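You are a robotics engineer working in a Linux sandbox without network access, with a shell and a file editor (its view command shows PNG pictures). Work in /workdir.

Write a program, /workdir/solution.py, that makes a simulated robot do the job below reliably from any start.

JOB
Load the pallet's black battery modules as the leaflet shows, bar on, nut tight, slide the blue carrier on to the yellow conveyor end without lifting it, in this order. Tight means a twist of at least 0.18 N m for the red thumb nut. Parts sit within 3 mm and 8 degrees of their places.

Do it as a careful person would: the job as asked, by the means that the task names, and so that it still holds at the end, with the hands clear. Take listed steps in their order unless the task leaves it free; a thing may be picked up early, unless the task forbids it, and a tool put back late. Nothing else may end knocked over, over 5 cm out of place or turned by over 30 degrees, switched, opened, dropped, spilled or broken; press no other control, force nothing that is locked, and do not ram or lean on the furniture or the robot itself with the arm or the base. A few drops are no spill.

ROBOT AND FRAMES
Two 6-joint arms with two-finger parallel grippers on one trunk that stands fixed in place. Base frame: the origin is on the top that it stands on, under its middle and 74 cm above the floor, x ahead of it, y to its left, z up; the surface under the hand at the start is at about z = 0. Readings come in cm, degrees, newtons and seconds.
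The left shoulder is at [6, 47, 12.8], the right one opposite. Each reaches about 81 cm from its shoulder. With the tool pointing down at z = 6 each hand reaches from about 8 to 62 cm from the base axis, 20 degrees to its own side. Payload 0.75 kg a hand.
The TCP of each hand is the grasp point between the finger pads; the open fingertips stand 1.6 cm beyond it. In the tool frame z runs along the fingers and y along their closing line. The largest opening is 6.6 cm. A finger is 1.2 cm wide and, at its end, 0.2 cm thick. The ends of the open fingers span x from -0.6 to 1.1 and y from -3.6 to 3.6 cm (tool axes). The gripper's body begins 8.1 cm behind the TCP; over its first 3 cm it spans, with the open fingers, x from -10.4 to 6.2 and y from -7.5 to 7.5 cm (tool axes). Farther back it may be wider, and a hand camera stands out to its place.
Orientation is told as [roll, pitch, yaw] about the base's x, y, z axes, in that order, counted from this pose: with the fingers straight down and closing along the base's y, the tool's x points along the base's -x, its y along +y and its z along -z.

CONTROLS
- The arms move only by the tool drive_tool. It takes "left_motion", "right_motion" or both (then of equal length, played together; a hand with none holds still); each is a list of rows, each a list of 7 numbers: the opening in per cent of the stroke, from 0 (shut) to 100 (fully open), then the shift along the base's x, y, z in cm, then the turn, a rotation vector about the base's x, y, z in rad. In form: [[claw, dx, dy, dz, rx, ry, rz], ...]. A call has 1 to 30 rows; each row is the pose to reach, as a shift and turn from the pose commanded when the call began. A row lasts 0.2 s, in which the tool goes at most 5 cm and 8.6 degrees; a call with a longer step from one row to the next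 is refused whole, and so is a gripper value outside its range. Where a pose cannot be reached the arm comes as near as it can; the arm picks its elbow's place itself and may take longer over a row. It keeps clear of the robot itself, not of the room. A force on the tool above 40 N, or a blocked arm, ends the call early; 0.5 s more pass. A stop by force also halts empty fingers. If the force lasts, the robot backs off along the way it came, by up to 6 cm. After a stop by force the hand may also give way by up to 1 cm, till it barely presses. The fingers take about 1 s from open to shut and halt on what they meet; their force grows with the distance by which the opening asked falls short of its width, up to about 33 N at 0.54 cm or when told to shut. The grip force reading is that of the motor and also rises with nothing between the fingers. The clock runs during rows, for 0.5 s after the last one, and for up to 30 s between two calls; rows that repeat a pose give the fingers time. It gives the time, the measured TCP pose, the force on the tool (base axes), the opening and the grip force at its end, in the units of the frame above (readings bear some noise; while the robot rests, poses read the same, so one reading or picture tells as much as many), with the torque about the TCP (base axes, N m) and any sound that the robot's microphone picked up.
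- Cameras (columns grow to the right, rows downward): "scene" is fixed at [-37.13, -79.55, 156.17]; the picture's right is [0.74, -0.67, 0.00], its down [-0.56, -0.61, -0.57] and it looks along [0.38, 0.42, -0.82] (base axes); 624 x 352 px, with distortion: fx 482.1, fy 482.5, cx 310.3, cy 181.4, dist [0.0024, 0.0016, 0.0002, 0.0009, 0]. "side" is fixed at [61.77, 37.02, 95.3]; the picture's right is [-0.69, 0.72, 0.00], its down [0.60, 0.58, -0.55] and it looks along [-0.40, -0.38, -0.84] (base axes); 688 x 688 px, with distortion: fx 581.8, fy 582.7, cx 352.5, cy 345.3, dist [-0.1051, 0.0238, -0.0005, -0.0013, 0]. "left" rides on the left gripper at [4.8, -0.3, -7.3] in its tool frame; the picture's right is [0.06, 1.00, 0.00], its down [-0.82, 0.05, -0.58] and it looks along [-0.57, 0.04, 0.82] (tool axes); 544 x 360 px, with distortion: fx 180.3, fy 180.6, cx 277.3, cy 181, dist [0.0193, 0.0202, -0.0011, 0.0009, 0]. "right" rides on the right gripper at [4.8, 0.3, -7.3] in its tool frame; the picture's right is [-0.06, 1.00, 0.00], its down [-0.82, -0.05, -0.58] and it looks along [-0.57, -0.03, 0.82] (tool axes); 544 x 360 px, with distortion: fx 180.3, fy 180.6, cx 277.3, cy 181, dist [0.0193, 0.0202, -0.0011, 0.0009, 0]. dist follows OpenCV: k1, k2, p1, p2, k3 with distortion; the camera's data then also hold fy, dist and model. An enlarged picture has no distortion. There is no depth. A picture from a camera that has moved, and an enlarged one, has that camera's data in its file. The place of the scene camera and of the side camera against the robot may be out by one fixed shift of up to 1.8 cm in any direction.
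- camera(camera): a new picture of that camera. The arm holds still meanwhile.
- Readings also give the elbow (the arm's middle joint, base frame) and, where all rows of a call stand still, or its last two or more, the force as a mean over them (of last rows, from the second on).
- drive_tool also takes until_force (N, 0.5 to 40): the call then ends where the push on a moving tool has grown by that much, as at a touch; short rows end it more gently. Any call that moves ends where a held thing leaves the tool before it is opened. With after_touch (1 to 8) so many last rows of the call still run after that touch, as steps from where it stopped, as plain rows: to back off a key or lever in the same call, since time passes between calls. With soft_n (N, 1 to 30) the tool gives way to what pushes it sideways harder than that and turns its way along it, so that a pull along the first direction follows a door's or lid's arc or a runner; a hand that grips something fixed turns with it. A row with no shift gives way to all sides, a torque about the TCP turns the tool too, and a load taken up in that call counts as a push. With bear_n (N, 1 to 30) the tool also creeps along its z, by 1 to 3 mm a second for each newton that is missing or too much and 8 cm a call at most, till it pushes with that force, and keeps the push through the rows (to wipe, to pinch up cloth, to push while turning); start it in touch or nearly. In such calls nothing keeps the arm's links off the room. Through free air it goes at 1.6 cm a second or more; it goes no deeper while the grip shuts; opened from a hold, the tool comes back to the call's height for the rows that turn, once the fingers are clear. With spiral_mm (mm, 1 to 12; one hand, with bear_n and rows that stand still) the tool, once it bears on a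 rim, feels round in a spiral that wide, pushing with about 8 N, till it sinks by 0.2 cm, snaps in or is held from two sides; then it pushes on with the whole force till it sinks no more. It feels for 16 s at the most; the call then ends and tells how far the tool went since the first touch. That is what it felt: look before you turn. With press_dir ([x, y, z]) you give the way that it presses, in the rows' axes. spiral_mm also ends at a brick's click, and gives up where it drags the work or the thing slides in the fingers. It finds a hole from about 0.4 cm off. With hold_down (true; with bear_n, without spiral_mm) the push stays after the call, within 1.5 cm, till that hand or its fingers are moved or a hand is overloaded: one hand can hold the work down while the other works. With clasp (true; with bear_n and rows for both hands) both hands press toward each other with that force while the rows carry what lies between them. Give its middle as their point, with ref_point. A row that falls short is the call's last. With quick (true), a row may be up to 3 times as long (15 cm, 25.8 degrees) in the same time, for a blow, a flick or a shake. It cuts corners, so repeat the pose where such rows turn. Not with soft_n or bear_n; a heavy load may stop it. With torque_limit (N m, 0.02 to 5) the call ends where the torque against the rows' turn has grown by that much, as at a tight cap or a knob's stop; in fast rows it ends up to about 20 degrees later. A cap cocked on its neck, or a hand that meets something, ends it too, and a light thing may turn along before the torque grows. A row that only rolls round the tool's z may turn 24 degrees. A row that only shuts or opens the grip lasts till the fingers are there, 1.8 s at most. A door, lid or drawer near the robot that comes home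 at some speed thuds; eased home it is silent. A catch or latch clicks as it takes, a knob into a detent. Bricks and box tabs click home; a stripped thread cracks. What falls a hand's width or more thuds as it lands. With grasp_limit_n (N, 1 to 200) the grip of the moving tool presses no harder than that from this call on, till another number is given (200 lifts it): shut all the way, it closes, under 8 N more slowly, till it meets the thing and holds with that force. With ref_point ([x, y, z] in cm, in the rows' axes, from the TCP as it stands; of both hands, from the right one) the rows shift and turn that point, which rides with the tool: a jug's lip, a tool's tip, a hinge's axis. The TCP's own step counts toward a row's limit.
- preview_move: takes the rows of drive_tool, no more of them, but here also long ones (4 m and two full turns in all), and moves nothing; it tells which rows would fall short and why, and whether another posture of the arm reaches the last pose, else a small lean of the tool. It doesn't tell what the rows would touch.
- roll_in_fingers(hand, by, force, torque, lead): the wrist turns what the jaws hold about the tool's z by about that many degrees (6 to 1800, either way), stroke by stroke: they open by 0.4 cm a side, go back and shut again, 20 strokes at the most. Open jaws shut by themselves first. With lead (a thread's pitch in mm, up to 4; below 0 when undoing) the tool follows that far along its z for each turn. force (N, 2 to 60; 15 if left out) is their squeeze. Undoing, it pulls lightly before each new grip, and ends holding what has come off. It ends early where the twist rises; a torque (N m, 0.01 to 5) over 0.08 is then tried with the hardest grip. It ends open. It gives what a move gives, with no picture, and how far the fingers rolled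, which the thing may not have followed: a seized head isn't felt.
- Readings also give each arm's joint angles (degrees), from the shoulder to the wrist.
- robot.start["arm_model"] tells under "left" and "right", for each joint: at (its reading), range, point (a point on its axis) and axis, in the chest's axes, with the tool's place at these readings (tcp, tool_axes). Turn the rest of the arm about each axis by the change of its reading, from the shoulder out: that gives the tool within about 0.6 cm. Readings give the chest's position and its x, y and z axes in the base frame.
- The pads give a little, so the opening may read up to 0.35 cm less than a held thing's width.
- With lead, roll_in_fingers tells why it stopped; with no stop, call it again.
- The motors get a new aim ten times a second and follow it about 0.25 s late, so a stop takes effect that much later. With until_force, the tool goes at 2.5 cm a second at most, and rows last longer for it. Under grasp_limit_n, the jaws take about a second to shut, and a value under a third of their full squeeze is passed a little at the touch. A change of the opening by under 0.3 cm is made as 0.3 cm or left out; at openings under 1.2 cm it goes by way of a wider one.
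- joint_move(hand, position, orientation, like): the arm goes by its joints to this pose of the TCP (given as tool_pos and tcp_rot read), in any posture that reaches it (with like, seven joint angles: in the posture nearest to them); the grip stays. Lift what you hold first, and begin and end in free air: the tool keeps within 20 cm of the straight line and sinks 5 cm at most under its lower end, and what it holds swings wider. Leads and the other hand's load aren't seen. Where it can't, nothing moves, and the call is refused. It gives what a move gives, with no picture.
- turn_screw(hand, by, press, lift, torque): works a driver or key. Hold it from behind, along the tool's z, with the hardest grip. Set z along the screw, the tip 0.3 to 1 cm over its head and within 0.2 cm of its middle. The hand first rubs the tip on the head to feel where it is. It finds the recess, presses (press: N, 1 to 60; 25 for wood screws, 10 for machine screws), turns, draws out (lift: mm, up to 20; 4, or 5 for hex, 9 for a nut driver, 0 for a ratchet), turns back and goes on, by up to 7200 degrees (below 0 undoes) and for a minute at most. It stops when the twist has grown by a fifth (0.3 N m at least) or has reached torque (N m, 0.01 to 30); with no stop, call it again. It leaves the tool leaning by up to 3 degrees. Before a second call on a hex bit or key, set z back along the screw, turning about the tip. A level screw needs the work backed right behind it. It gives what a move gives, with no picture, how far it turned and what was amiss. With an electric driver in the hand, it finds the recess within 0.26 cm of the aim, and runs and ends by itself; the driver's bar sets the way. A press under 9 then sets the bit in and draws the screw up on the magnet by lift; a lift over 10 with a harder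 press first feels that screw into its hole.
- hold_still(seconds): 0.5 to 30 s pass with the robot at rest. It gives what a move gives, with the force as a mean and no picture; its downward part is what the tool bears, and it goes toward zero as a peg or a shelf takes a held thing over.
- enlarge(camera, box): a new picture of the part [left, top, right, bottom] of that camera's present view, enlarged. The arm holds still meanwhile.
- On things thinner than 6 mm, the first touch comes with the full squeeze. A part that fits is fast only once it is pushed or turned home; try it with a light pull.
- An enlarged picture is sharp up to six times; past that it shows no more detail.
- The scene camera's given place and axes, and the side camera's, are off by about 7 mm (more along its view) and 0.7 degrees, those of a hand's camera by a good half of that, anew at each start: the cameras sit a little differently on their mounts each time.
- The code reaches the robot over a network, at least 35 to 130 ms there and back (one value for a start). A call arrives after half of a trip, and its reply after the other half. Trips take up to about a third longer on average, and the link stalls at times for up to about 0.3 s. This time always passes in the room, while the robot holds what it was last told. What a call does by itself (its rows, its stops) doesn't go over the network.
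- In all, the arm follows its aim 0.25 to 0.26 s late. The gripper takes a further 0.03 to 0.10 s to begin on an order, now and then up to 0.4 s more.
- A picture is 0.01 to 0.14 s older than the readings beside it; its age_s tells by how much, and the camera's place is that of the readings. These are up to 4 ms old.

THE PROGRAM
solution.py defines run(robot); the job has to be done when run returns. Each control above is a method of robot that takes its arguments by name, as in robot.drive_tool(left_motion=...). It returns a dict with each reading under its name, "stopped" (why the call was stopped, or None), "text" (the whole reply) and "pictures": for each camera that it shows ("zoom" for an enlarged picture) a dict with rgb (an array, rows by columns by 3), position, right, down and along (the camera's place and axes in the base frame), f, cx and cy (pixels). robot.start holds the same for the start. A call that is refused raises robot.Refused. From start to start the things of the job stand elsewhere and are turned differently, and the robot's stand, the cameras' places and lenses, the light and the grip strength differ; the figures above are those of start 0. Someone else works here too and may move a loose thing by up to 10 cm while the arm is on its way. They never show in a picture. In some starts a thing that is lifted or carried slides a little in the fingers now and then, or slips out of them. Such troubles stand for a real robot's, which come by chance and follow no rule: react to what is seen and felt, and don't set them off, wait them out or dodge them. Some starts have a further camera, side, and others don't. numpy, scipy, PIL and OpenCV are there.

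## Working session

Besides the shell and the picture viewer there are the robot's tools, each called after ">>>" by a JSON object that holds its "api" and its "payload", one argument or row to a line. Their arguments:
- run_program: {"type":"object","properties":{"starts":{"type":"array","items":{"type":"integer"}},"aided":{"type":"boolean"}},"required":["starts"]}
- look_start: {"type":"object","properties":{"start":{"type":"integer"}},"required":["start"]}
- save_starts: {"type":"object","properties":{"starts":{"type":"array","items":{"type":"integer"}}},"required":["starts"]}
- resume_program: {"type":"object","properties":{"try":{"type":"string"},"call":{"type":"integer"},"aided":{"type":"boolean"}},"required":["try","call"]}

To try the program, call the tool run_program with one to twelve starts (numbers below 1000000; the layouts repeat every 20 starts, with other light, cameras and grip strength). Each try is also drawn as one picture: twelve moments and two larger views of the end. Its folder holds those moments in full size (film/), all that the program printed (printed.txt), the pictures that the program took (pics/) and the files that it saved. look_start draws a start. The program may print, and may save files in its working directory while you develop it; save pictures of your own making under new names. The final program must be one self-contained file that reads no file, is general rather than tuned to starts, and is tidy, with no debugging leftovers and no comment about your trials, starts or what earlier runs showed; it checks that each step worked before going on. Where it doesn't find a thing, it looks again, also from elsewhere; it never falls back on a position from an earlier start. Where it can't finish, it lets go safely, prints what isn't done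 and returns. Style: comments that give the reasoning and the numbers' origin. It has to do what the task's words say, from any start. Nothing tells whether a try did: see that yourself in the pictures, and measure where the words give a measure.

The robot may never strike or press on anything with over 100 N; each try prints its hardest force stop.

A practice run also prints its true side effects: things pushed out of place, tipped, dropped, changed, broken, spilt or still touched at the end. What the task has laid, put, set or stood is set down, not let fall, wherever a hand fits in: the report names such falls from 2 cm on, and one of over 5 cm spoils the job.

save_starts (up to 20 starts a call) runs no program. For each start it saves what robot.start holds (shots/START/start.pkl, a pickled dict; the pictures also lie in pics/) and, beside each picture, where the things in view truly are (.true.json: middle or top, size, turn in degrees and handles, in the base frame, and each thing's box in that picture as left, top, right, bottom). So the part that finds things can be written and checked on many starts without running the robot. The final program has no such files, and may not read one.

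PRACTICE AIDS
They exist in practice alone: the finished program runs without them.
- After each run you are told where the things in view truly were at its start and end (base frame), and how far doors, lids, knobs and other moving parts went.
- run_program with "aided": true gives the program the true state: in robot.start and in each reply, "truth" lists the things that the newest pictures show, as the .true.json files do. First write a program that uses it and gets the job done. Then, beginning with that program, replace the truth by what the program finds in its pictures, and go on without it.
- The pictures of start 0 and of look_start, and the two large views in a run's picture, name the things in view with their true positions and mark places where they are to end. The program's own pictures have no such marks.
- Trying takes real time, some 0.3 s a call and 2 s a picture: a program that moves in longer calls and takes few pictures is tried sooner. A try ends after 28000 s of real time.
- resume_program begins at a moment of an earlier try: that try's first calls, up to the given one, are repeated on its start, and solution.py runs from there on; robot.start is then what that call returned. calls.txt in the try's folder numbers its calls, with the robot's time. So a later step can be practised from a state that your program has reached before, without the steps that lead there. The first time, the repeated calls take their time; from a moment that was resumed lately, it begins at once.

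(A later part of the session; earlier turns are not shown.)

```bash
cd /workdir; wc -l src/*.py dev/shim.py; cat build.sh; cat src/a_base.py src/b_vision.py
```

```text
  131 src/a_base.py
  252 src/b_vision.py
  301 src/c_arm.py
  163 src/d_parts.py
  205 src/e_cell.py
  218 src/f_handler.py
  224 src/g_job.py
   85 dev/shim.py
 1579 total
#!/bin/bash
# build.sh [shim]  -> solution.py
cd /workdir
cat src/[a-z]_*.py > dev/sol.py
if [ -n "$1" ]; then cat dev/sol.py "$@" > solution.py; else cp dev/sol.py solution.py; fi
python3 -m py_compile solution.py
"""Load the battery modules into the carrier, clamp them and send the carrier down the conveyor.

The fits are far tighter (0.5 to 0.8 mm a side) than the arms' readings are true (1 cm, 3
degrees). So each arm first calibrates itself on the carrier's pocket rims, and every grasp and
every insertion is aimed with an enlarged picture of the hand's camera, taken just before it.
Lengths are in cm, poses are 4 x 4 matrices in the base frame unless another frame is named.
"""
from functools import partial

import cv2
import numpy as np
from numpy.linalg import inv, norm
from scipy.optimize import least_squares
from scipy.spatial.transform import Rotation

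# ---------------------------------------------------------------------------------------------
# The parts' own measures, triangulated from enlarged pictures. Where they stand is never assumed.

# Carrier frame: on the post's axis, level with the pocket rims, y along the conveyor.
RIM_Z = 7.05                        # height of the rims over the bench
RIM_IN, RIM_OUT = 2.563, 2.8        # radii of a rim's flat top; inside it lies a 2 mm lead-in
POCKET_DEPTH = 1.57
# The leaflet's order: the far row (step 2), then the near row (step 3).
POCKETS = [(x, y) for x in (4.0, -4.0) for y in (-9.9, -3.3, 3.3, 9.9)]
PLATE = (7.5, 13.5)                 # half width and half length
STUD_TOP = 9.44
STUD_R, STUD_FLAT = 0.4, 0.3        # radii of the M8 stud and of its flat end, inside a 45 degree chamfer
POST_R = 0.85                       # round the corners of the 1.2 cm square post
RAIL_X, RAIL_Z = 8.0, 5.6           # the middle of the conveyor's rails, and their height
STOP_T, STOP_Z = 1.45, 6.8          # the yellow stop: from its back to a carrier that touches it; height
# Module frame: middle of its top, the lid's line along y, the label toward -x. The leaflet shows
# all lines along the bar, so a loaded module has the carrier's axes.
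MODULE_R, MODULE_H = 2.3, 8.6
LID_R, LID_Z = 1.745, -0.2          # the lid lies sunk ...
LIP_R, LIP_Z = 1.84, -0.02          # ... inside this lip
SEAT_Z = MODULE_H - POCKET_DEPTH    # top of a seated module, in the carrier frame
TRAY_TOP = 12.6                     # top of a module that stands in the pallet's tray
# Bar frame: middle of its top face, y along it. Nut frame: middle of its top face.
BAR_W, BAR_L, BAR_T, BAR_HOLE = 5.0, 24.4, 1.0, 1.3
NUT_R, NUT_H, BRASS_R, BORE_R = 1.5, 1.4, 0.727, 0.426
NUT_FREE = 0.65                     # so far the nut slips over the stud before its thread begins
REST_Z = 5.0                        # the rest that holds the bar and the nut ready

# The gripper, in the tool frame.
STROKE = 6.6
TIP_X, TIP_Z = (-0.19, 0.8), 1.5    # the two corners of a fingertip, as the hand's camera sees them
PAD_X = 0.3                         # the middle of a pad
SQUEEZE = 0.9                       # asked this far under a thing's width, the grip is at its hardest
MAST_R = 5.0                        # the foot of the robot's own mast, at the origin
UP = np.array([0.0, 0.0, 1.0])
DOWN = np.diag([-1.0, 1.0, -1.0])   # the tool's axes with the fingers straight down


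class Trouble(Exception):
    """The job can't go on."""


class Mishap(Exception):
    """A step went wrong: see how things stand, and try again."""


# ---------------------------------------------------------------------------------------------
# Poses

def rot(vector):
    return cv2.Rodrigues(np.asarray(vector, float))[0]


def about_z(degrees):
    return rot(UP * np.radians(degrees))


def frame(axes=np.eye(3), place=(0, 0, 0)):
    pose = np.eye(4)
    pose[:3, :3], pose[:3, 3] = axes, place
    return pose


def at(pose, points):
    return np.asarray(points, float) @ pose[:3, :3].T + pose[:3, 3]


def gap(a, b):
    """Shift and rotation vector that lead from pose a to pose b."""
    turn = Rotation.from_matrix(b[:3, :3] @ a[:3, :3].T).as_rotvec()
    return np.concatenate([b[:3, 3] - a[:3, 3], turn])


def shifted(pose, step):
    return frame(rot(step[3:]) @ pose[:3, :3], pose[:3, 3] + step[:3])


def raised(pose, height):
    return frame(pose[:3, :3], pose[:3, 3] + UP * height)


def heading(pose):
    """Turn about the vertical in degrees, taken from y, which a lean of the tool leaves level."""
    return np.degrees(np.arctan2(-pose[0, 1], pose[1, 1]))


def levelled(pose):
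    return frame(about_z(heading(pose)), pose[:3, 3])


def tilt(pose):
    return np.degrees(np.arccos(np.clip(abs(pose[2, 2]), 0, 1)))


def apart(a, b):
    """Level distance between two poses."""
    return norm(a[:2, 3] - b[:2, 3])


def tool_axes(yaw, lean=0.0):
    """Fingers down, turned by yaw, and leaning forward about their closing line for more reach."""
    return about_z(yaw) @ rot([0, -np.radians(lean), 0]) @ DOWN


def unit(v):
    return v / np.maximum(norm(v, axis=-1, keepdims=True), 1e-9)


def spread(level, height, lean, yaw):
    """Covariance of a pose from its standard deviations in cm and degrees."""
    return np.diag(np.array([level, level, height, *np.radians([lean, lean, yaw])]) ** 2)


STILL = spread(0.01, 0.01, 0.01, 0.01)      # for a fit that only tests a pose


# ---------------------------------------------------------------------------------------------
# Vision. A thing is modelled by its edges: each row holds a point, the edge's direction there and
# the direction toward the brighter side. Edges hold under any exposure and colour cast.

def sample(image, pixels):
    pixels = np.asarray(pixels, np.float32)
    grid = pixels.reshape(-1, pixels.shape[-2], 2)
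    values = cv2.remap(image, grid, None, cv2.INTER_LINEAR, borderMode=cv2.BORDER_REPLICATE)
    return values.reshape(pixels.shape[:-1] + image.shape[2:])


def told_pose(picture):
    axes = np.array([picture["right"], picture["down"], picture["along"]]).T
    return frame(Rotation.from_matrix(axes).as_matrix(), picture["position"])


class View:
    """A picture with its camera's pose; `free` is 1 where no finger or border is in the way."""

    def __init__(self, picture, pose):
        self.pose = pose
        self.rgb = np.asarray(picture["rgb"], np.float32)
        self.grey = cv2.GaussianBlur(self.rgb.mean(axis=2), (0, 0), 0.7)
        self.bluish = cv2.GaussianBlur(5 * (self.rgb[..., 2] - self.rgb[..., 0]), (0, 0), 1.3)
        self.green = cv2.GaussianBlur(self.rgb[..., 1], (0, 0), 0.7)
        self.focus = np.array([picture["f"], picture.get("fy", picture["f"])])
        self.centre = np.array([picture["cx"], picture["cy"]])
        self.dist = np.array(picture.get("dist", np.zeros(5)), float)
        self.free = np.zeros(self.grey.shape, np.float32)
        self.free[4:-4, 4:-4] = 1

    def pix(self, points, pose=None):
        local = at(inv(self.pose if pose is None else pose), points)
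        depth = np.maximum(local[..., 2], 0.5)
        x, y = np.clip(local[..., 0] / depth, -4, 4), np.clip(local[..., 1] / depth, -4, 4)
        k1, k2, p1, p2, k3 = self.dist
        r2 = x * x + y * y
        gain = 1 + r2 * (k1 + r2 * (k2 + r2 * k3))
        bent = [x * gain + 2 * p1 * x * y + p2 * (r2 + 2 * x * x),
                y * gain + p1 * (r2 + 2 * y * y) + 2 * p2 * x * y]
        return np.stack(bent, axis=-1) * self.focus + self.centre

    def shows(self, points):
        return sample(self.free, self.pix(points)) > 0.99

    def cover(self, points):
        """Mark what lies behind the convex hull of these points as hidden."""
        hull = cv2.convexHull(np.rint(np.clip(self.pix(points), -3e4, 3e4)).astype(np.int32))
        cv2.fillConvexPoly(self.free, hull, 0)
        cv2.polylines(self.free, [hull], True, 0, 7)

    def flat(self, pose, reach, per_cm):
        """The pixels of a square of pose's xy plane, for a picture of it as from straight above."""
        steps = np.arange(-round(reach * per_cm), round(reach * per_cm) + 1) / per_cm
        grid = np.stack(np.broadcast_arrays(steps[None, :], steps[:, None], 0.0), axis=-1)
        return self.pix(at(pose, grid))

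    def eye(self, pose):
        """The camera's place in a thing's frame."""
        return at(inv(pose), self.pose[:3, 3])


def circle(centre, radius, count, brighter):
    """brighter is 1 where the outside is the brighter side, -1 where the inside is."""
    angle = (np.arange(count) + 0.5) * 2 * np.pi / count
    out = np.c_[np.cos(angle), np.sin(angle), np.zeros(count)]
    return np.c_[np.asarray(centre) + radius * out, np.cross(UP, out), out * brighter]


def line(a, b, count, brighter):
    a, b = np.asarray(a, float), np.asarray(b, float)
    part = (np.arange(count)[:, None] + 0.5) / count
    return np.c_[a + part * (b - a), np.tile(unit(b - a), (count, 1)), np.tile(brighter, (count, 1))]


def rectangle(half_x, half_y, z, counts, brighter):
    """counts: points on each side along x and on each side along y."""
    return np.vstack(
        [line((-half_x, s * half_y, z), (half_x, s * half_y, z), counts[0], (0, s * brighter, 0))
         for s in (-1, 1)]
        + [line((s * half_x, -half_y, z), (s * half_x, half_y, z), counts[1], (s * brighter, 0, 0))
           for s in (-1, 1)])


def unhidden(view, pose, edges, cylinders):
    """The edges that no cylinder (pose of its top, radius, length) hides from the camera."""
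    keep = np.ones(len(edges), bool)
    for top, radius, length in cylinders:
        start = at(inv(top) @ pose, edges[:, :3])
        ray = view.eye(top) - start
        rise = np.where(abs(ray[:, 2]) < 1e-6, 1e-6, ray[:, 2])
        ends = np.sort([(-length - 0.1 - start[:, 2]) / rise, (0.1 - start[:, 2]) / rise], axis=0)
        low, high = np.maximum(ends[0], 0), np.minimum(ends[1], 1)
        nearest = -(start[:, :2] * ray[:, :2]).sum(1) / ((ray[:, :2] ** 2).sum(1) + 1e-9)
        miss = norm(start[:, :2] + np.clip(nearest, low, high)[:, None] * ray[:, :2], axis=1)
        keep &= (low > high) | (miss > radius + 0.1)
    return edges[keep]


def seek(images, pixels, normals, width):
    """Offset (to a fraction of a pixel) and strength of the best step up along each normal."""
    steps = np.arange(-width - 1, width + 1.01, 0.5)
    along = normals[:, ::-1] * [1, -1]
    across = pixels[:, None] + steps[:, None] * normals[:, None]
    profile = np.array([sum(sample(image, across + k * along[:, None]) for k in (-1.2, 0, 1.2)) / 3
                        for image in images])
    slope, steps = (profile[..., 2:] - profile[..., :-2]).max(axis=0), steps[2:-2]
    inner = slope[:, 1:-1]
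    peak = (inner >= slope[:, 2:]) & (inner >= slope[:, :-2])
    best = np.argmax(np.sqrt(np.maximum(inner, 0)) * peak * np.exp(-0.5 * (steps / width) ** 2), 1)
    row = np.arange(len(slope))
    a, b, c = slope[row, best], slope[row, best + 1], slope[row, best + 2]
    return steps[best] + 0.25 * (a - c) / np.minimum(a - 2 * b + c, -1e-6), b * peak[row, best]


class Fit:
    """A fitted pose; `count` edge points, `share` of those in sight, lie on an edge."""

    def __init__(self, pose, share=0.0, count=0, weight=np.zeros((6, 6))):
        self.pose, self.share, self.count, self.weight = pose, share, count, weight


def track(view, expected, cov, edges, start=None, widths=(6, 4, 3, 2, 2, 1.5), images=None):
    """Pull a pose on to the picture's edges, in narrowing bands; cov keeps it near `expected`."""
    pose = expected if start is None else start
    prior = inv(cov)
    for width in widths:
        seen = edges[view.shows(at(pose, edges[:, :3]))] if len(edges) else edges
        if len(seen) < 8:
            return Fit(pose)
        points = seen[:, :3]
        pixels = view.pix(at(pose, points))
        normals = unit(view.pix(at(pose, points + 0.01 * seen[:, 3:6])) - pixels)[:, ::-1] * [1, -1]
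        bright = view.pix(at(pose, points + 0.01 * seen[:, 6:9])) - pixels
        normals *= np.sign((bright * normals).sum(1))[:, None]
        offset, strength = seek(images or [view.grey], pixels, normals, width)
        trust = np.clip((strength - 1.5) / 4, 0, 1)         # grain makes slopes of 1 to 2 levels
        jac = np.array([((view.pix(at(shifted(pose, step), points)) - pixels) * normals).sum(1)
                        for step in np.eye(6) * 1e-3]).T * 1e3
        step = np.zeros(6)
        for _ in range(4):
            miss = (offset - jac @ step) / (0.25 * width)
            weights = trust / (1 + miss ** 2) ** 2 / (0.5 * width) ** 2
            weight = jac.T @ (jac * weights[:, None])
            pull = jac.T @ (weights * offset) - prior @ gap(expected, pose)
            step = np.linalg.solve(weight + prior, pull)
        pose = shifted(pose, step)
    good = (trust > 0.3) & (abs(offset - jac @ step) < 0.6 * width)
    return Fit(pose, good.mean(), int(good.sum()), weight)


def scan(view, pose, edges, reach, per_cm, turns=(0,), scales=(1,), top=3, images=None):
    """Best places for a flat thing within `reach` of a pose, as starts for track().

    The picture is rectified to the thing's plane, and the edges' directions are matched at every
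    place in it. A scale other than 1 stands for a thing that is nearer to the camera or farther.
    """
    height = np.median(edges[:, 2])
    radius = norm(edges[:, :2], axis=1).max()
    rim = int(radius * max(scales) * per_cm) + 3
    half = int(reach * per_cm)
    pixels = view.flat(pose @ frame(place=UP * height), (rim + half) / per_cm, per_cm)
    flats = [cv2.GaussianBlur(sample(image, pixels), (0, 0), 0.7) for image in images or [view.grey]]
    free = sample(view.free, pixels)
    gx, gy = (np.array([cv2.Sobel(flat, -1, dx, 1 - dx) / 8 for flat in flats]) for dx in (1, 0))
    size = np.hypot(gx, gy) + 1.5
    answers = []
    for angle in np.arange(16) * np.pi / 8:
        agree = np.maximum(((gx * np.cos(angle) + gy * np.sin(angle)) / size).max(axis=0), 0) ** 4 * free
        agree = cv2.dilate(agree.astype(np.float32), np.ones((3, 3), np.uint8))
        # An edge in plain sight that isn't there counts against a place; a hidden one doesn't.
        answers.append(cv2.GaussianBlur(agree - 0.15 * free, (0, 0), 0.8))
    found = []
    for turn in turns:
        sides = edges[:, 6:9] @ about_z(turn).T
        bins = np.rint(np.arctan2(sides[:, 1], sides[:, 0]) * 8 / np.pi).astype(int) % 16
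        for scale in scales:
            cells = np.rint(edges[:, :3] @ about_z(turn).T * scale * per_cm).astype(int) + rim
            score = sum(answers[b][y:y + 2 * half + 1, x:x + 2 * half + 1]
                        for (x, y, _), b in zip(cells, bins)) / len(edges)
            peaks = (score == cv2.dilate(score, np.ones((9, 9), np.uint8))) & (score > 0.02)
            found += [(score[y, x], (x - half) / per_cm, (y - half) / per_cm, turn, scale)
                      for y, x in zip(*np.nonzero(peaks))]
    places, starts = [], []
    for _, x, y, turn, scale in sorted(found, reverse=True):
        if all(np.hypot(x - a, y - b) > min(0.8, radius / 2) for a, b in places):
            start = pose @ frame(about_z(turn), (x, y, 0))
            start[:3, 3] += (at(start, UP * height) - view.pose[:3, 3]) * (1 / scale - 1)
            places.append((x, y))
            starts.append(start)
            if len(starts) == top:
                break
    return starts


def best_of(fits):
    """Edges that are missed count against a fit: a row of pockets also fits one pocket further on."""
    return max(fits, key=lambda fit: fit.count * (2 - 1 / max(fit.share, 0.5)), default=Fit(np.eye(4)))


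def blobs(view, middle, reach, test):
    """Patches of a colour on a level plane, the largest first, as (area, outline points)."""
    per_cm = 4
    pixels = view.flat(frame(place=middle), reach, per_cm)
    mask = test(*np.moveaxis(sample(view.rgb, pixels), -1, 0)) & (sample(view.free, pixels) > 0.99)
    mask = cv2.morphologyEx(mask.astype(np.uint8), cv2.MORPH_OPEN, np.ones((3, 3), np.uint8))
    outlines = cv2.findContours(mask, cv2.RETR_EXTERNAL, cv2.CHAIN_APPROX_NONE)[0]
    patches = [(cv2.contourArea(o) / per_cm ** 2, o[:, 0] / per_cm - reach + np.asarray(middle)[:2])
               for o in outlines]
    return sorted(patches, key=lambda patch: -patch[0])


def long_axis_pose(outline, height):
    """Pose of the smallest rectangle round an outline, its long side along y."""
    (x, y), (a, b), angle = cv2.minAreaRect(outline.astype(np.float32))
    yaw = (angle + (90 if a > b else 0) + 90) % 180 - 90
    return frame(about_z(yaw), (x, y, height))


def is_blue(r, g, b):
    return (b > 1.45 * r) & (b > 1.25 * g) & (b > 35)


def is_red(r, g, b):
    return (r > 1.7 * g) & (r > 1.5 * b) & (r > 60)


def is_yellow(r, g, b):
    return (r > 1.35 * b) & (g > 1.35 * b) & (g > 0.75 * r) & (g > 60)


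def is_brown(r, g, b):
    return (r > 1.12 * g) & (r > 1.35 * b) & (g > b) & (r > 35)


def rim_edges(count):
    return np.vstack([circle((x, y, 0), radius, count, brighter) for x, y in POCKETS
                      for radius, brighter in ((RIM_IN, 1), (RIM_OUT, -1))])


def finger_edges(width):
    """Outline of both fingertips, which are darker than nearly anything behind them."""
    edges = []
    for side in (-1, 1):
        back, front = (np.array([x, side * width / 2, TIP_Z]) for x in TIP_X)
        outer = front + (0, side * 0.25, 0)
        edges += [line(back, front, 10, (0, -side, 0)),
                  line(back, back + 2 * np.array([-0.355, side * 0.1, -1]), 16, (0, -side, 0)),
                  line(outer, outer + 1.2 * np.array([0.215, side * 0.41, -1]), 16, (1, 0, 0.5))]
    return np.vstack(edges)
```

```bash
cd /workdir; cat src/c_arm.py src/d_parts.py
```

```text
# ---------------------------------------------------------------------------------------------
# The arms

def finger_points(width, side, length=9.6):
    """Points on a finger: a wedge that grows from its tip to the size given for the body."""
    return np.array([(x, side * (width / 2 + y), TIP_Z - h)
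                     for h in np.arange(0, length + 0.01, 0.4)
                     for x in np.linspace(TIP_X[0] - 0.2 * h, TIP_X[1] + (0.22 if h < 6 else 0.33) * h, 4)
                     for y in (0, 0.2 + 0.43 * h)])


def gripper_points(width):
    """The fingers, and the undersides of their rail, of the front mount and of the camera."""
    rail = [(x, y, -8.1) for x in (-3.5, 0, 3.5) for y in np.linspace(-7.5, 7.5, 11)]
    mount = [(x, y, -8.1) for x in np.linspace(-10.4, 6.2, 12) for y in (-3, 0, 3)]
    camera = [(x, y, -6.2) for x in (3.5, 6.2) for y in (-1.5, 1.5)]
    return np.vstack([finger_points(width, -1), finger_points(width, 1), rail, mount, camera])


def clearance(points, pillars):
    """Least distance of points from upright pillars (x, y, radius, top)."""
    pillars = np.asarray(pillars, float)
    aside = norm(points[:, None, :2] - pillars[:, :2], axis=2) - pillars[:, 2]
    return np.maximum(aside, points[:, None, 2] - pillars[:, 3]).min()


class Arm:
    """One arm. Its poses are true ones: the readings' joint angles plus calibrated offsets."""

    JOINTS = [0, 1, 3, 4, 5, 6]     # the readings list seven angles; the third joint doesn't exist
    # Friction leaves each joint this far behind its command (measured by small steps to and fro).
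    BAND = np.radians([0.12, 1.0, 0.45, 0.12, 0.2, 0.16])
    # Gravity bends the shoulder and the elbow by this much for each cm of lever, and for each N held.
    SAG, LOAD_SAG = np.radians([[0, 0.02, 0.007, 0, 0, 0], [0, 0.0014, 0.0028, 0, 0, 0]])

    def __init__(self, robot, side):
        self.robot, self.side = robot, side
        self.sign = 1 if side == "left" else -1
        model, chest = robot.start["arm_model"][side], np.array(robot.start["chest position"])
        self.zero = np.radians(model["at"])[self.JOINTS]
        self.limits = np.radians(model["range"])[self.JOINTS]
        self.limits[2, 0] = np.radians(14)      # the elbow is straight at 11 degrees: never flip it
        self.points = np.array(model["point"])[self.JOINTS] + chest
        self.axes = unit(np.array(model["axis"])[self.JOINTS])
        self.tool = frame(Rotation.from_matrix(np.array(model["tool_axes"]).T).as_matrix(),
                          np.array(model["tcp"]) + chest)
        self.offset = np.zeros(6)
        self.slack = np.zeros(6)                # where each joint stands in its friction band
        self.opening = STROKE                   # the opening asked for
        self.pressed = False                    # whether the command lies beyond something touched
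        self.unsure = True                      # whether the command is ill known: at first, after a stop
        self.held, self.in_hand = None, None    # the part in the fingers, and its pose in the tool frame
        self.read(robot.start)
        self.command = self.q                   # the joint angles of the pose last commanded
        picture = robot.start["pictures"].get(side) or robot.camera(camera=side)["pictures"][side]
        self.told_mount = inv(self.forward(self.q)) @ told_pose(picture)
        self.mount = self.told_mount
        self.whole = View(picture, told_pose(picture))

    def forward(self, q, jacobian=False):
        pose, axes, points = np.eye(4), [], []
        for axis, point, angle in zip(self.axes, self.points, q - self.zero):
            axes.append(pose[:3, :3] @ axis)
            points.append(at(pose, point))
            turn = rot(axis * angle)
            pose = pose @ frame(turn, point - turn @ point)
        pose = pose @ self.tool
        if jacobian:
            return pose, np.c_[np.cross(axes, pose[:3, 3] - np.array(points)), axes].T
        return pose

    def inverse(self, pose, q):
        """Joint angles near q for a pose, and by how much they miss it."""
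        weights = np.array([1, 1, 1, 20, 20, 20])   # a turn counts as at the 20 cm of the hand
        for _ in range(40):
            now, jac = self.forward(q, jacobian=True)
            miss, jac = gap(now, pose) * weights, jac * weights[:, None]
            if norm(miss) < 1e-3:
                break
            step = np.linalg.solve(jac.T @ jac + np.eye(6) * (0.05 + 2 * norm(miss)), jac.T @ miss)
            q = np.clip(q + step, *self.limits.T)
        return q, norm(miss)

    def stretch(self, pose):
        """From the shoulder to the wrist, 20 cm behind the TCP: 60.6 cm with the elbow straight."""
        return norm(at(pose, (0, 0, -20)) - self.points[1])

    def may_reach(self, pose):
        """A quick test. The headings allowed lie under 180 degrees apart, so turns go the right way round."""
        return -126 <= self.sign * heading(pose) <= 51 and self.stretch(pose) < 60.4

    def reaches(self, pose):
        """Whether the pose leaves the elbow and the wrist room for corrections."""
        if not self.may_reach(pose):
            return False
        out = pose[:2, 3] - self.points[1, :2]
        waist = -self.sign * np.degrees(np.arctan2(out[1], out[0]))
        guess = np.radians([waist, 15, 70, 0, 95, waist + self.sign * heading(pose)])
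        q, miss = self.inverse(pose, np.clip(guess, *self.limits.T))
        q = np.degrees(q)
        return miss < 0.02 and 27 < q[2] < 168 and 15 < q[4] < 122 and abs(q[5]) < 168

    def drawn_in(self, pose):
        """The pose, moved toward the shoulder as far as it takes to be reached."""
        inward = unit((self.points[1] - pose[:3, 3]) * [1, 1, 0])
        for distance in np.arange(0, 45, 1.5):
            nearer = frame(pose[:3, :3], pose[:3, 3] + inward * distance)
            if self.reaches(nearer):
                return nearer
        raise Mishap("the arm doesn't reach that far")

    def read(self, reply):
        self.reply = reply
        turn = Rotation.from_euler("xyz", reply[self.side + "_tcp_rot"], degrees=True).as_matrix()
        told = frame(turn @ DOWN, reply[self.side + "_tool_pos"])
        # The pose is told more finely than the joint angles are.
        self.q = self.inverse(told, np.radians(reply[self.side + "_joint angles"])[self.JOINTS])[0]
        self.width = reply[self.side + "_grip_width"]

    @property
    def pose(self):
        return self.forward(self.q + self.offset)

    @property
    def push(self):
        """The upward force on the tool, the joints' friction included."""
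        return self.reply[self.side + "_ft_force"][2]

    def holding(self, pose):
        """The tool's pose that brings the held part to this one."""
        return pose @ inv(self.in_hand)

    def sag(self, q):
        weight = self.held.weight if self.held else 0
        return self.forward(q, jacobian=True)[1][2] * (self.SAG + weight * self.LOAD_SAG)

    def send(self, steps, command, **options):
        """Send steps as rows, with the opening asked for; gives why the call stopped, if it did."""
        rows = [[100 * self.opening / STROKE, *map(float, step)] for step in steps]
        self.read(self.robot.drive_tool(**{self.side + "_motion": rows}, **options))
        # A row that is out of reach also ends a call.
        stopped = self.reply["stopped"] or next((key for key in self.reply if "out of reach" in key), None)
        self.command = command
        if stopped:     # the command is now where the tool was, and the tool has sunk a little since
            self.command, self.slack, self.unsure = self.q + self.sag(self.q) / 2, np.zeros(6), True
        return stopped

    def drive(self, commands):
        """Go through commanded joint angles, in rows within a row's limits of 5 cm and 8.6 degrees."""
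        poses = [self.forward(self.command)]
        for pose in map(self.forward, commands):
            last = poses[-1]
            step = gap(last, pose)
            parts = int(max(norm(step[:3]) / 4.8, norm(step[3:]) / np.radians(8.2))) + 1
            poses += [shifted(last, step * k / parts) for k in range(1, parts + 1)]
        for first in range(0, len(poses) - 1, 30):
            stopped = self.send([gap(poses[first], pose) for pose in poses[first + 1:first + 31]], commands[-1])
            if self.held and self.width < self.held.width - 0.55:
                self.held = None
                raise Mishap("it slipped out of the fingers")
            if stopped:
                raise Mishap(stopped)

    def roll(self, degrees, **options):
        """Turn the wrist alone, clockwise as seen from above; False if that was stopped."""
        axis = self.forward(self.command)[:3, 2]
        angles = np.radians(np.linspace(0, degrees, int(abs(degrees) / 23) + 2))
        command = self.command - self.sign * angles[-1] * np.eye(6)[5]
        self.pressed = True
        return not self.send([(0, 0, 0, *axis * angle) for angle in angles], command, **options)

    @property
    def wrist(self):
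        """The wrist's angle in degrees, counted like roll()."""
        return -self.sign * np.degrees(self.command[5])

    def renew_command(self):
        """Rows count from the command, so after a stop it is set anew, by an absolute move."""
        pose = self.forward(self.command)
        angles = Rotation.from_matrix(pose[:3, :3] @ DOWN).as_euler("xyz", degrees=True)
        try:
            self.read(self.robot.joint_move(hand=self.side, position=pose[:3, 3].tolist(),
                                            orientation=angles.tolist()))
        except self.robot.Refused:
            return
        self.slack = np.clip(self.command - self.q - self.sag(self.q), -self.BAND, self.BAND)
        self.unsure, self.pressed = False, True

    def move(self, *waypoints, speed=4.0, pressing=False):
        """Go through the waypoints in straight lines, at `speed` cm a row.

        Each joint is commanded ahead by its sag, and by its friction band in the direction in
        which it moves. What these two leave unexplained here still holds after a short step.
        """
        q, slack, start, commands = self.q, self.slack, self.pose, []
        rest = 0 if self.pressed else self.command - q - slack - self.sag(q)
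        for goal in waypoints:
            step = gap(start, goal)
            length = max(norm(step[:3]), np.degrees(norm(step[3:])) / 1.8)
            pace = np.ones(int(length / speed) + (2 if length > 0.6 * speed else 1))
            pace[[0, -1]] = 0.5                 # gentle starts and stops keep the corners sharp
            for part in np.cumsum(pace) / pace.sum():
                ahead, miss = self.inverse(shifted(start, step * part), q + self.offset)
                if miss > 0.1:
                    raise Mishap("the arm doesn't reach that far")
                ahead = ahead - self.offset
                q, slack = ahead, np.clip(slack + 10 * (ahead - q), -self.BAND, self.BAND)
                rest = rest * np.exp(-max(length - 4, 0) / len(pace) / 8)
                commands.append(q + slack + self.sag(q) + rest)
            start = goal
        short = abs(q - self.q).max() < 0.05
        self.slack, self.pressed = slack, pressing
        self.drive(commands + commands[-1:])
        if pressing:
            return
        if norm(gap(start, self.pose)[:3]) > 1.8:       # in free air it ends within 1 cm
            self.command, self.unsure = self.q + self.sag(self.q) / 2, True
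            raise Mishap("the hand was held up on its way")
        if short:                               # a joint that stayed put didn't cross its band
            self.slack = np.clip(slack + q - self.q, -self.BAND, self.BAND)

    def settle(self, goal, point=(0, 0, TIP_Z), within=0.06):
        """Correct until a point that rides with the tool is that near its place, sideways."""
        for _ in range(4):
            miss = at(goal, point) - at(self.pose, point)
            turn = np.degrees(norm(gap(self.pose, goal)[3:]))
            if norm(miss[:2]) < within and abs(miss[2]) < 0.12 + 2 * within and turn < 0.5 + 4 * within:
                break
            if miss[2] < -0.5 and self.push > 15:
                raise Mishap("something is in the hand's way")
            self.move(goal)

    def press(self, goal, force):
        """Go down to a pose, and command ever deeper until the soft joints push with that force."""
        for depth in (0.35, 0.9, 1.5, 2.2):
            self.move(raised(goal, -depth), speed=1.0, pressing=True)
            if self.push > force:
                break

    def grip(self, opening):
        self.opening, self.held = min(opening, STROKE), None
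        self.drive([self.command] * 3)

    def holds(self, width):
        return width - 0.55 < self.width < width + 0.3      # the pads give by up to 0.35 cm

    def look(self, points=None, margin=12, widest=340, past_fingers=True):
        """A picture from the hand: whole, or enlarged to what it holds of these points."""
        if points is None:
            picture = self.robot.camera(camera=self.side)["pictures"][self.side]
        else:
            size = np.array(self.whole.grey.shape[::-1])
            pixels = np.clip(self.whole.pix(points, self.pose @ self.mount), 0, size)
            low, high = pixels.min(axis=0) - margin, pixels.max(axis=0) + margin
            # Past six times there is no more detail; under 1.6 times rims and grooves blur away.
            half = size / 2 * np.clip(((high - low) / size).max(), 1 / 6, widest / size[0])
            middle = np.clip((low + high) / 2, half, size - half)
            box = [int(round(x)) for x in (*(middle - half), *(middle + half))]
            picture = self.robot.enlarge(camera=self.side, box=box)["pictures"]["zoom"]
        self.q = self.inverse(told_pose(picture) @ inv(self.told_mount), self.q)[0]
        view = View(picture, self.pose @ self.mount)
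        for side in (-1, 1) if past_fingers else ():
            view.cover(at(self.pose, finger_points(self.width, side, 7.2)))
        return view


def calibrate(arms, sights, fingers, carrier):
    """Fit the arms' joint offsets and camera mounts, and the carrier's place, to what was seen.

    sights: (arm, joint readings, carrier in the camera's frame, weight of that fit).
    fingers: for an arm, the tool in the camera's frame, as its fingertips show it.
    """
    # What is known beforehand: offsets of about 2 degrees, mounts off by 4 mm and 0.4 degrees.
    sigma = np.concatenate([np.radians([2] * 6), [0.4] * 3, np.radians([0.4] * 3)])
    floor = spread(0.025, 0.025, 0.06, 0.05)        # what six offsets leave unexplained
    whiten = [np.linalg.cholesky(inv(inv(weight) + floor)).T for *_, weight in sights]
    finger_sigma = np.concatenate([[0.05, 0.04, 0.03], np.radians([1, 1, 0.25])])

    def unpack(x):
        parts = {arm: x[3 + 12 * k:15 + 12 * k] * sigma for k, arm in enumerate(arms)}
        place = frame(about_z(heading(carrier) + x[2]), (*(carrier[:2, 3] + x[:2]), RIM_Z))
        return place, {arm: (p[:6], shifted(arm.told_mount, p[6:])) for arm, p in parts.items()}

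    def misses(x):
        place, models = unpack(x)
        rows = [x[:3] / 10, x[3:]]
        for (arm, q, seen, _), scale in zip(sights, whiten):
            offset, mount = models[arm]
            rows.append(scale @ gap(place, arm.forward(q + offset) @ mount @ seen))
        for arm, seen in fingers.items():
            rows.append(gap(np.eye(4), models[arm][1] @ seen) / finger_sigma)
        return np.concatenate(rows)

    fit = least_squares(misses, np.zeros(3 + 12 * len(arms)))
    fit = least_squares(misses, fit.x, loss="soft_l1", f_scale=2)
    place, models = unpack(fit.x)
    for arm in arms:
        arm.offset, arm.mount = models[arm]
    return place, np.sqrt(np.mean(fit.fun ** 2))


# ---------------------------------------------------------------------------------------------
# The three kinds of part: how each looks and how it may be held

class Part:
    STANDING = spread(0.5, 0.2, 0.5, 5)     # how well a pose is known before the fit
    HELD = spread(0.5, 0.7, 6, 8)           # a part may have slid in the fingers
    turns, symmetry = (0,), (0,)            # yaws that tell it apart, and yaws that don't
    held_turns = (0,)
    least = 0.55                            # share of its edges that has to be in sight ...
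    sure = 0.7                              # ... and share of those that has to fit
    widest = 340                            # pixels of the hand's picture that are enlarged at most

    def __init__(self):
        self.opening = min(self.width + 0.9, STROKE)
        self.loose = []                     # poses of those that stand about, not yet fitted
        self.source = None                  # where the last one was taken from

    def spot(self, view, expected, reach, cov, turns=(0,), scales=(1,), top=2):
        """Poses of such parts within reach of the expected pose, the best first."""
        images, fits = self.images(view), []
        per_cm = np.clip(view.focus[0] / norm(view.eye(expected)), 4, min(24, 170 / reach))
        starts = scan(view, expected, self.sketch(), reach, per_cm, turns, scales, top, images)
        for start in starts + [expected] * (reach <= 2):
            fit = track(view, start, cov, self.edges(view, start), widths=(8, 5, 3), images=images)
            if fit.share > 0.4:
                edges = self.edges(view, fit.pose)
                fit = track(view, fit.pose, cov, edges, widths=(3, 2, 2), images=images)
                if fit.share > self.sure and fit.count > self.least * len(edges) and self.check(view, fit.pose):
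                    fits.append(fit)
        return [self.turned(view, fit.pose) for fit in sorted(fits, key=lambda fit: -fit.count)]

    def span(self):
        """Points that a picture of the held part has to take in."""
        return circle(UP * 0, self.radius + 0.6, 8, 1)[:, :3]

    def images(self, view):
        return [view.grey]

    def check(self, view, pose):
        return True

    def turned(self, view, pose):
        return pose

    def standing(self, view, pose):
        """The pose of a part that stands about; the fit's small tilt is only noise."""
        return levelled(pose)

    def grips(self, source):
        """(cost, the tool's pose in the part's frame), with the pads' middle on the part's axis."""
        for lean in self.leans:
            for yaw in self.yaws:
                axes = tool_axes(yaw, lean)
                for extra, depth in enumerate(self.depths):
                    depth = min(depth, source[2, 3] - 0.3)
                    yield 0.06 * lean + extra, frame(axes, -UP * depth - axes @ (self.pad, 0, TIP_Z))


class Module(Part):
    name = "module"
    width, height, radius, weight = 2 * MODULE_R, MODULE_H, MODULE_R, 2.8
    tops = (TRAY_TOP, MODULE_H, RIM_Z + SEAT_Z)
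    sure = 0.83                             # a foot, or a lid taken at the wrong height, gets up to 0.8
    # 2.5 cm deep, the fingers' wedge still fits between two modules of a row.
    leans, yaws, depths, pad = (0, 6, 12, 18), range(-180, 180, 6), (2.5,), PAD_X

    def images(self, view):
        """The lid is bluer than the glossy lip round it, and where it glares itself, brighter."""
        return [view.bluish, view.grey]

    def sketch(self):
        return circle(UP * LID_Z, LID_R - 0.02, 40, -1)

    def edges(self, view, pose):
        """The lid's outline; seen at a slant, the lip cuts off some of its near side."""
        edges = circle(UP * LID_Z, LID_R, 72, -1)
        sight = view.eye(pose) - edges[:, :3]
        slant = -(edges[:, 6:9] * sight).sum(1) / abs(sight[:, 2])
        edges[:, :3] += edges[:, 6:9] * np.clip(slant * (LIP_Z - LID_Z) - (LIP_R - LID_R), 0, 0.3)[:, None]
        return edges

    def check(self, view, pose):
        """A pocket far below has the size of a lid, but no black lip round it."""
        lip = at(pose, circle(UP * 0, 2.05, 24, 1)[:, :3])
        return is_blue(*sample(view.rgb, view.pix(lip)).T).mean() < 0.5

    def turned(self, view, pose):
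        """The pose turned by less than a quarter turn, so that y runs along the lid's rib."""
        angles = np.arange(-90, 90, 1.0)
        strip = np.stack(np.broadcast_arrays(np.linspace(-0.3, 0.3, 25)[:, None],
                                             np.linspace(-1.35, 1.35, 40), LID_Z + 0.04), axis=-1)
        pixels = view.pix(at(pose, np.array([strip @ about_z(angle).T for angle in angles])))
        # Averaged along the rib's own direction, its two edges stay sharpest.
        score = sum((np.diff(sample(image, pixels).mean(axis=2), axis=1) ** 2).sum(axis=1)
                    for image in self.images(view))
        score = cv2.GaussianBlur(np.tile(score, 3)[None], (0, 0), 1.5)[0, len(angles):-len(angles)]
        return pose @ frame(about_z(angles[np.argmax(score)]))

    def standing(self, view, pose):
        """The rib has two ends, which the label tells apart; else keep to what was known."""
        known = [old for old in self.loose if apart(old, pose) < 1.2]
        ends = [levelled(pose) @ frame(about_z(turn)) for turn in (0, 180)]
        return max(ends, key=lambda end: self.label_vote(view, end)
                   + 1.2 * np.sign(end[:3, 0] @ (known[0] if known else np.eye(4))[:3, 0]))

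    def label_vote(self, view, pose):
        """Above 0 where the label is seen at its place, below 0 where that place is seen bare."""
        angles = np.radians(np.arange(-40, 41, 8))
        out = np.c_[-np.cos(angles), np.sin(angles), 0 * angles]
        sight = view.eye(pose) - MODULE_R * out
        facing = (unit(sight * [1, 1, 0]) * out).sum(axis=1) > 0.3
        points = at(pose, MODULE_R * out[:, None] - UP * np.array([1.8, 3.9, 4.4, 4.9])[:, None])
        grey = sample(view.grey, view.pix(points))
        bright = np.median(grey[:, 1:], axis=1) > 1.6 * grey[:, 0]
        # Only from steeply above is it sure that no neighbour hides the label.
        steep = norm(sight[:, :2], axis=1) * 4.4 / (sight[:, 2] + 4.4) < 1.8
        return np.where(bright, 1, -1 * steep)[facing & view.shows(points).all(axis=1)].sum()


class Bar(Part):
    name = "bar"
    width, height, radius, weight = BAR_W, BAR_T, BAR_L / 2, 2.8
    tops = (REST_Z + BAR_T, BAR_T)
    turns, symmetry, least = range(-90, 90, 3), (0, 180), 0.22
    held_turns = range(-6, 7, 3)
    widest = 480                            # only its far end tells whether it has swung in the fingers
    # Held at its middle, where it balances and where the fingertips fit between the modules.
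    leans, yaws, depths, pad = (0, 6, 12, 18), (-90, 90), (1.3, 0.85), PAD_X
    HOLE = rectangle(BAR_HOLE / 2, BAR_HOLE / 2, 0, (12, 12), 1)

    def sketch(self):
        return np.vstack([rectangle(BAR_W / 2, BAR_L / 2, 0, (8, 24), -1), self.HOLE[::2]])

    def edges(self, view, pose):
        return np.vstack([rectangle(BAR_W / 2, BAR_L / 2, 0, (16, 50), -1), self.HOLE])

    def check(self, view, pose):
        """Only the hole tells where along the bar the picture is."""
        return track(view, pose, STILL, self.HOLE, widths=(2.5,)).count > 0.5 * len(self.HOLE)


class Nut(Part):
    name = "nut"
    width, height, radius, weight = 2 * NUT_R - 0.05, NUT_H, NUT_R, 0.2
    tops = (REST_Z + NUT_H, NUT_H)
    symmetry = range(-180, 180, 60)
    # Held on the tool's own axis, about which the wrist will turn it, and clear of its underside.
    leans, yaws, depths, pad = (0,), range(-180, 180, 10), (NUT_H - 0.5,), 0.0

    def images(self, view):
        return [view.green]     # parts brass from red best

    def sketch(self):
        return np.vstack([circle(UP * 0, BRASS_R, 48, -1), circle(UP * 0, BORE_R, 24, 1)])

    def edges(self, view, pose):
        return self.sketch()

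    def check(self, view, pose):
        ring = sample(view.rgb, view.pix(at(pose, circle(UP * 0, 1.05, 24, 1)[:, :3])))
        return is_red(*ring.T).mean() > 0.5
```

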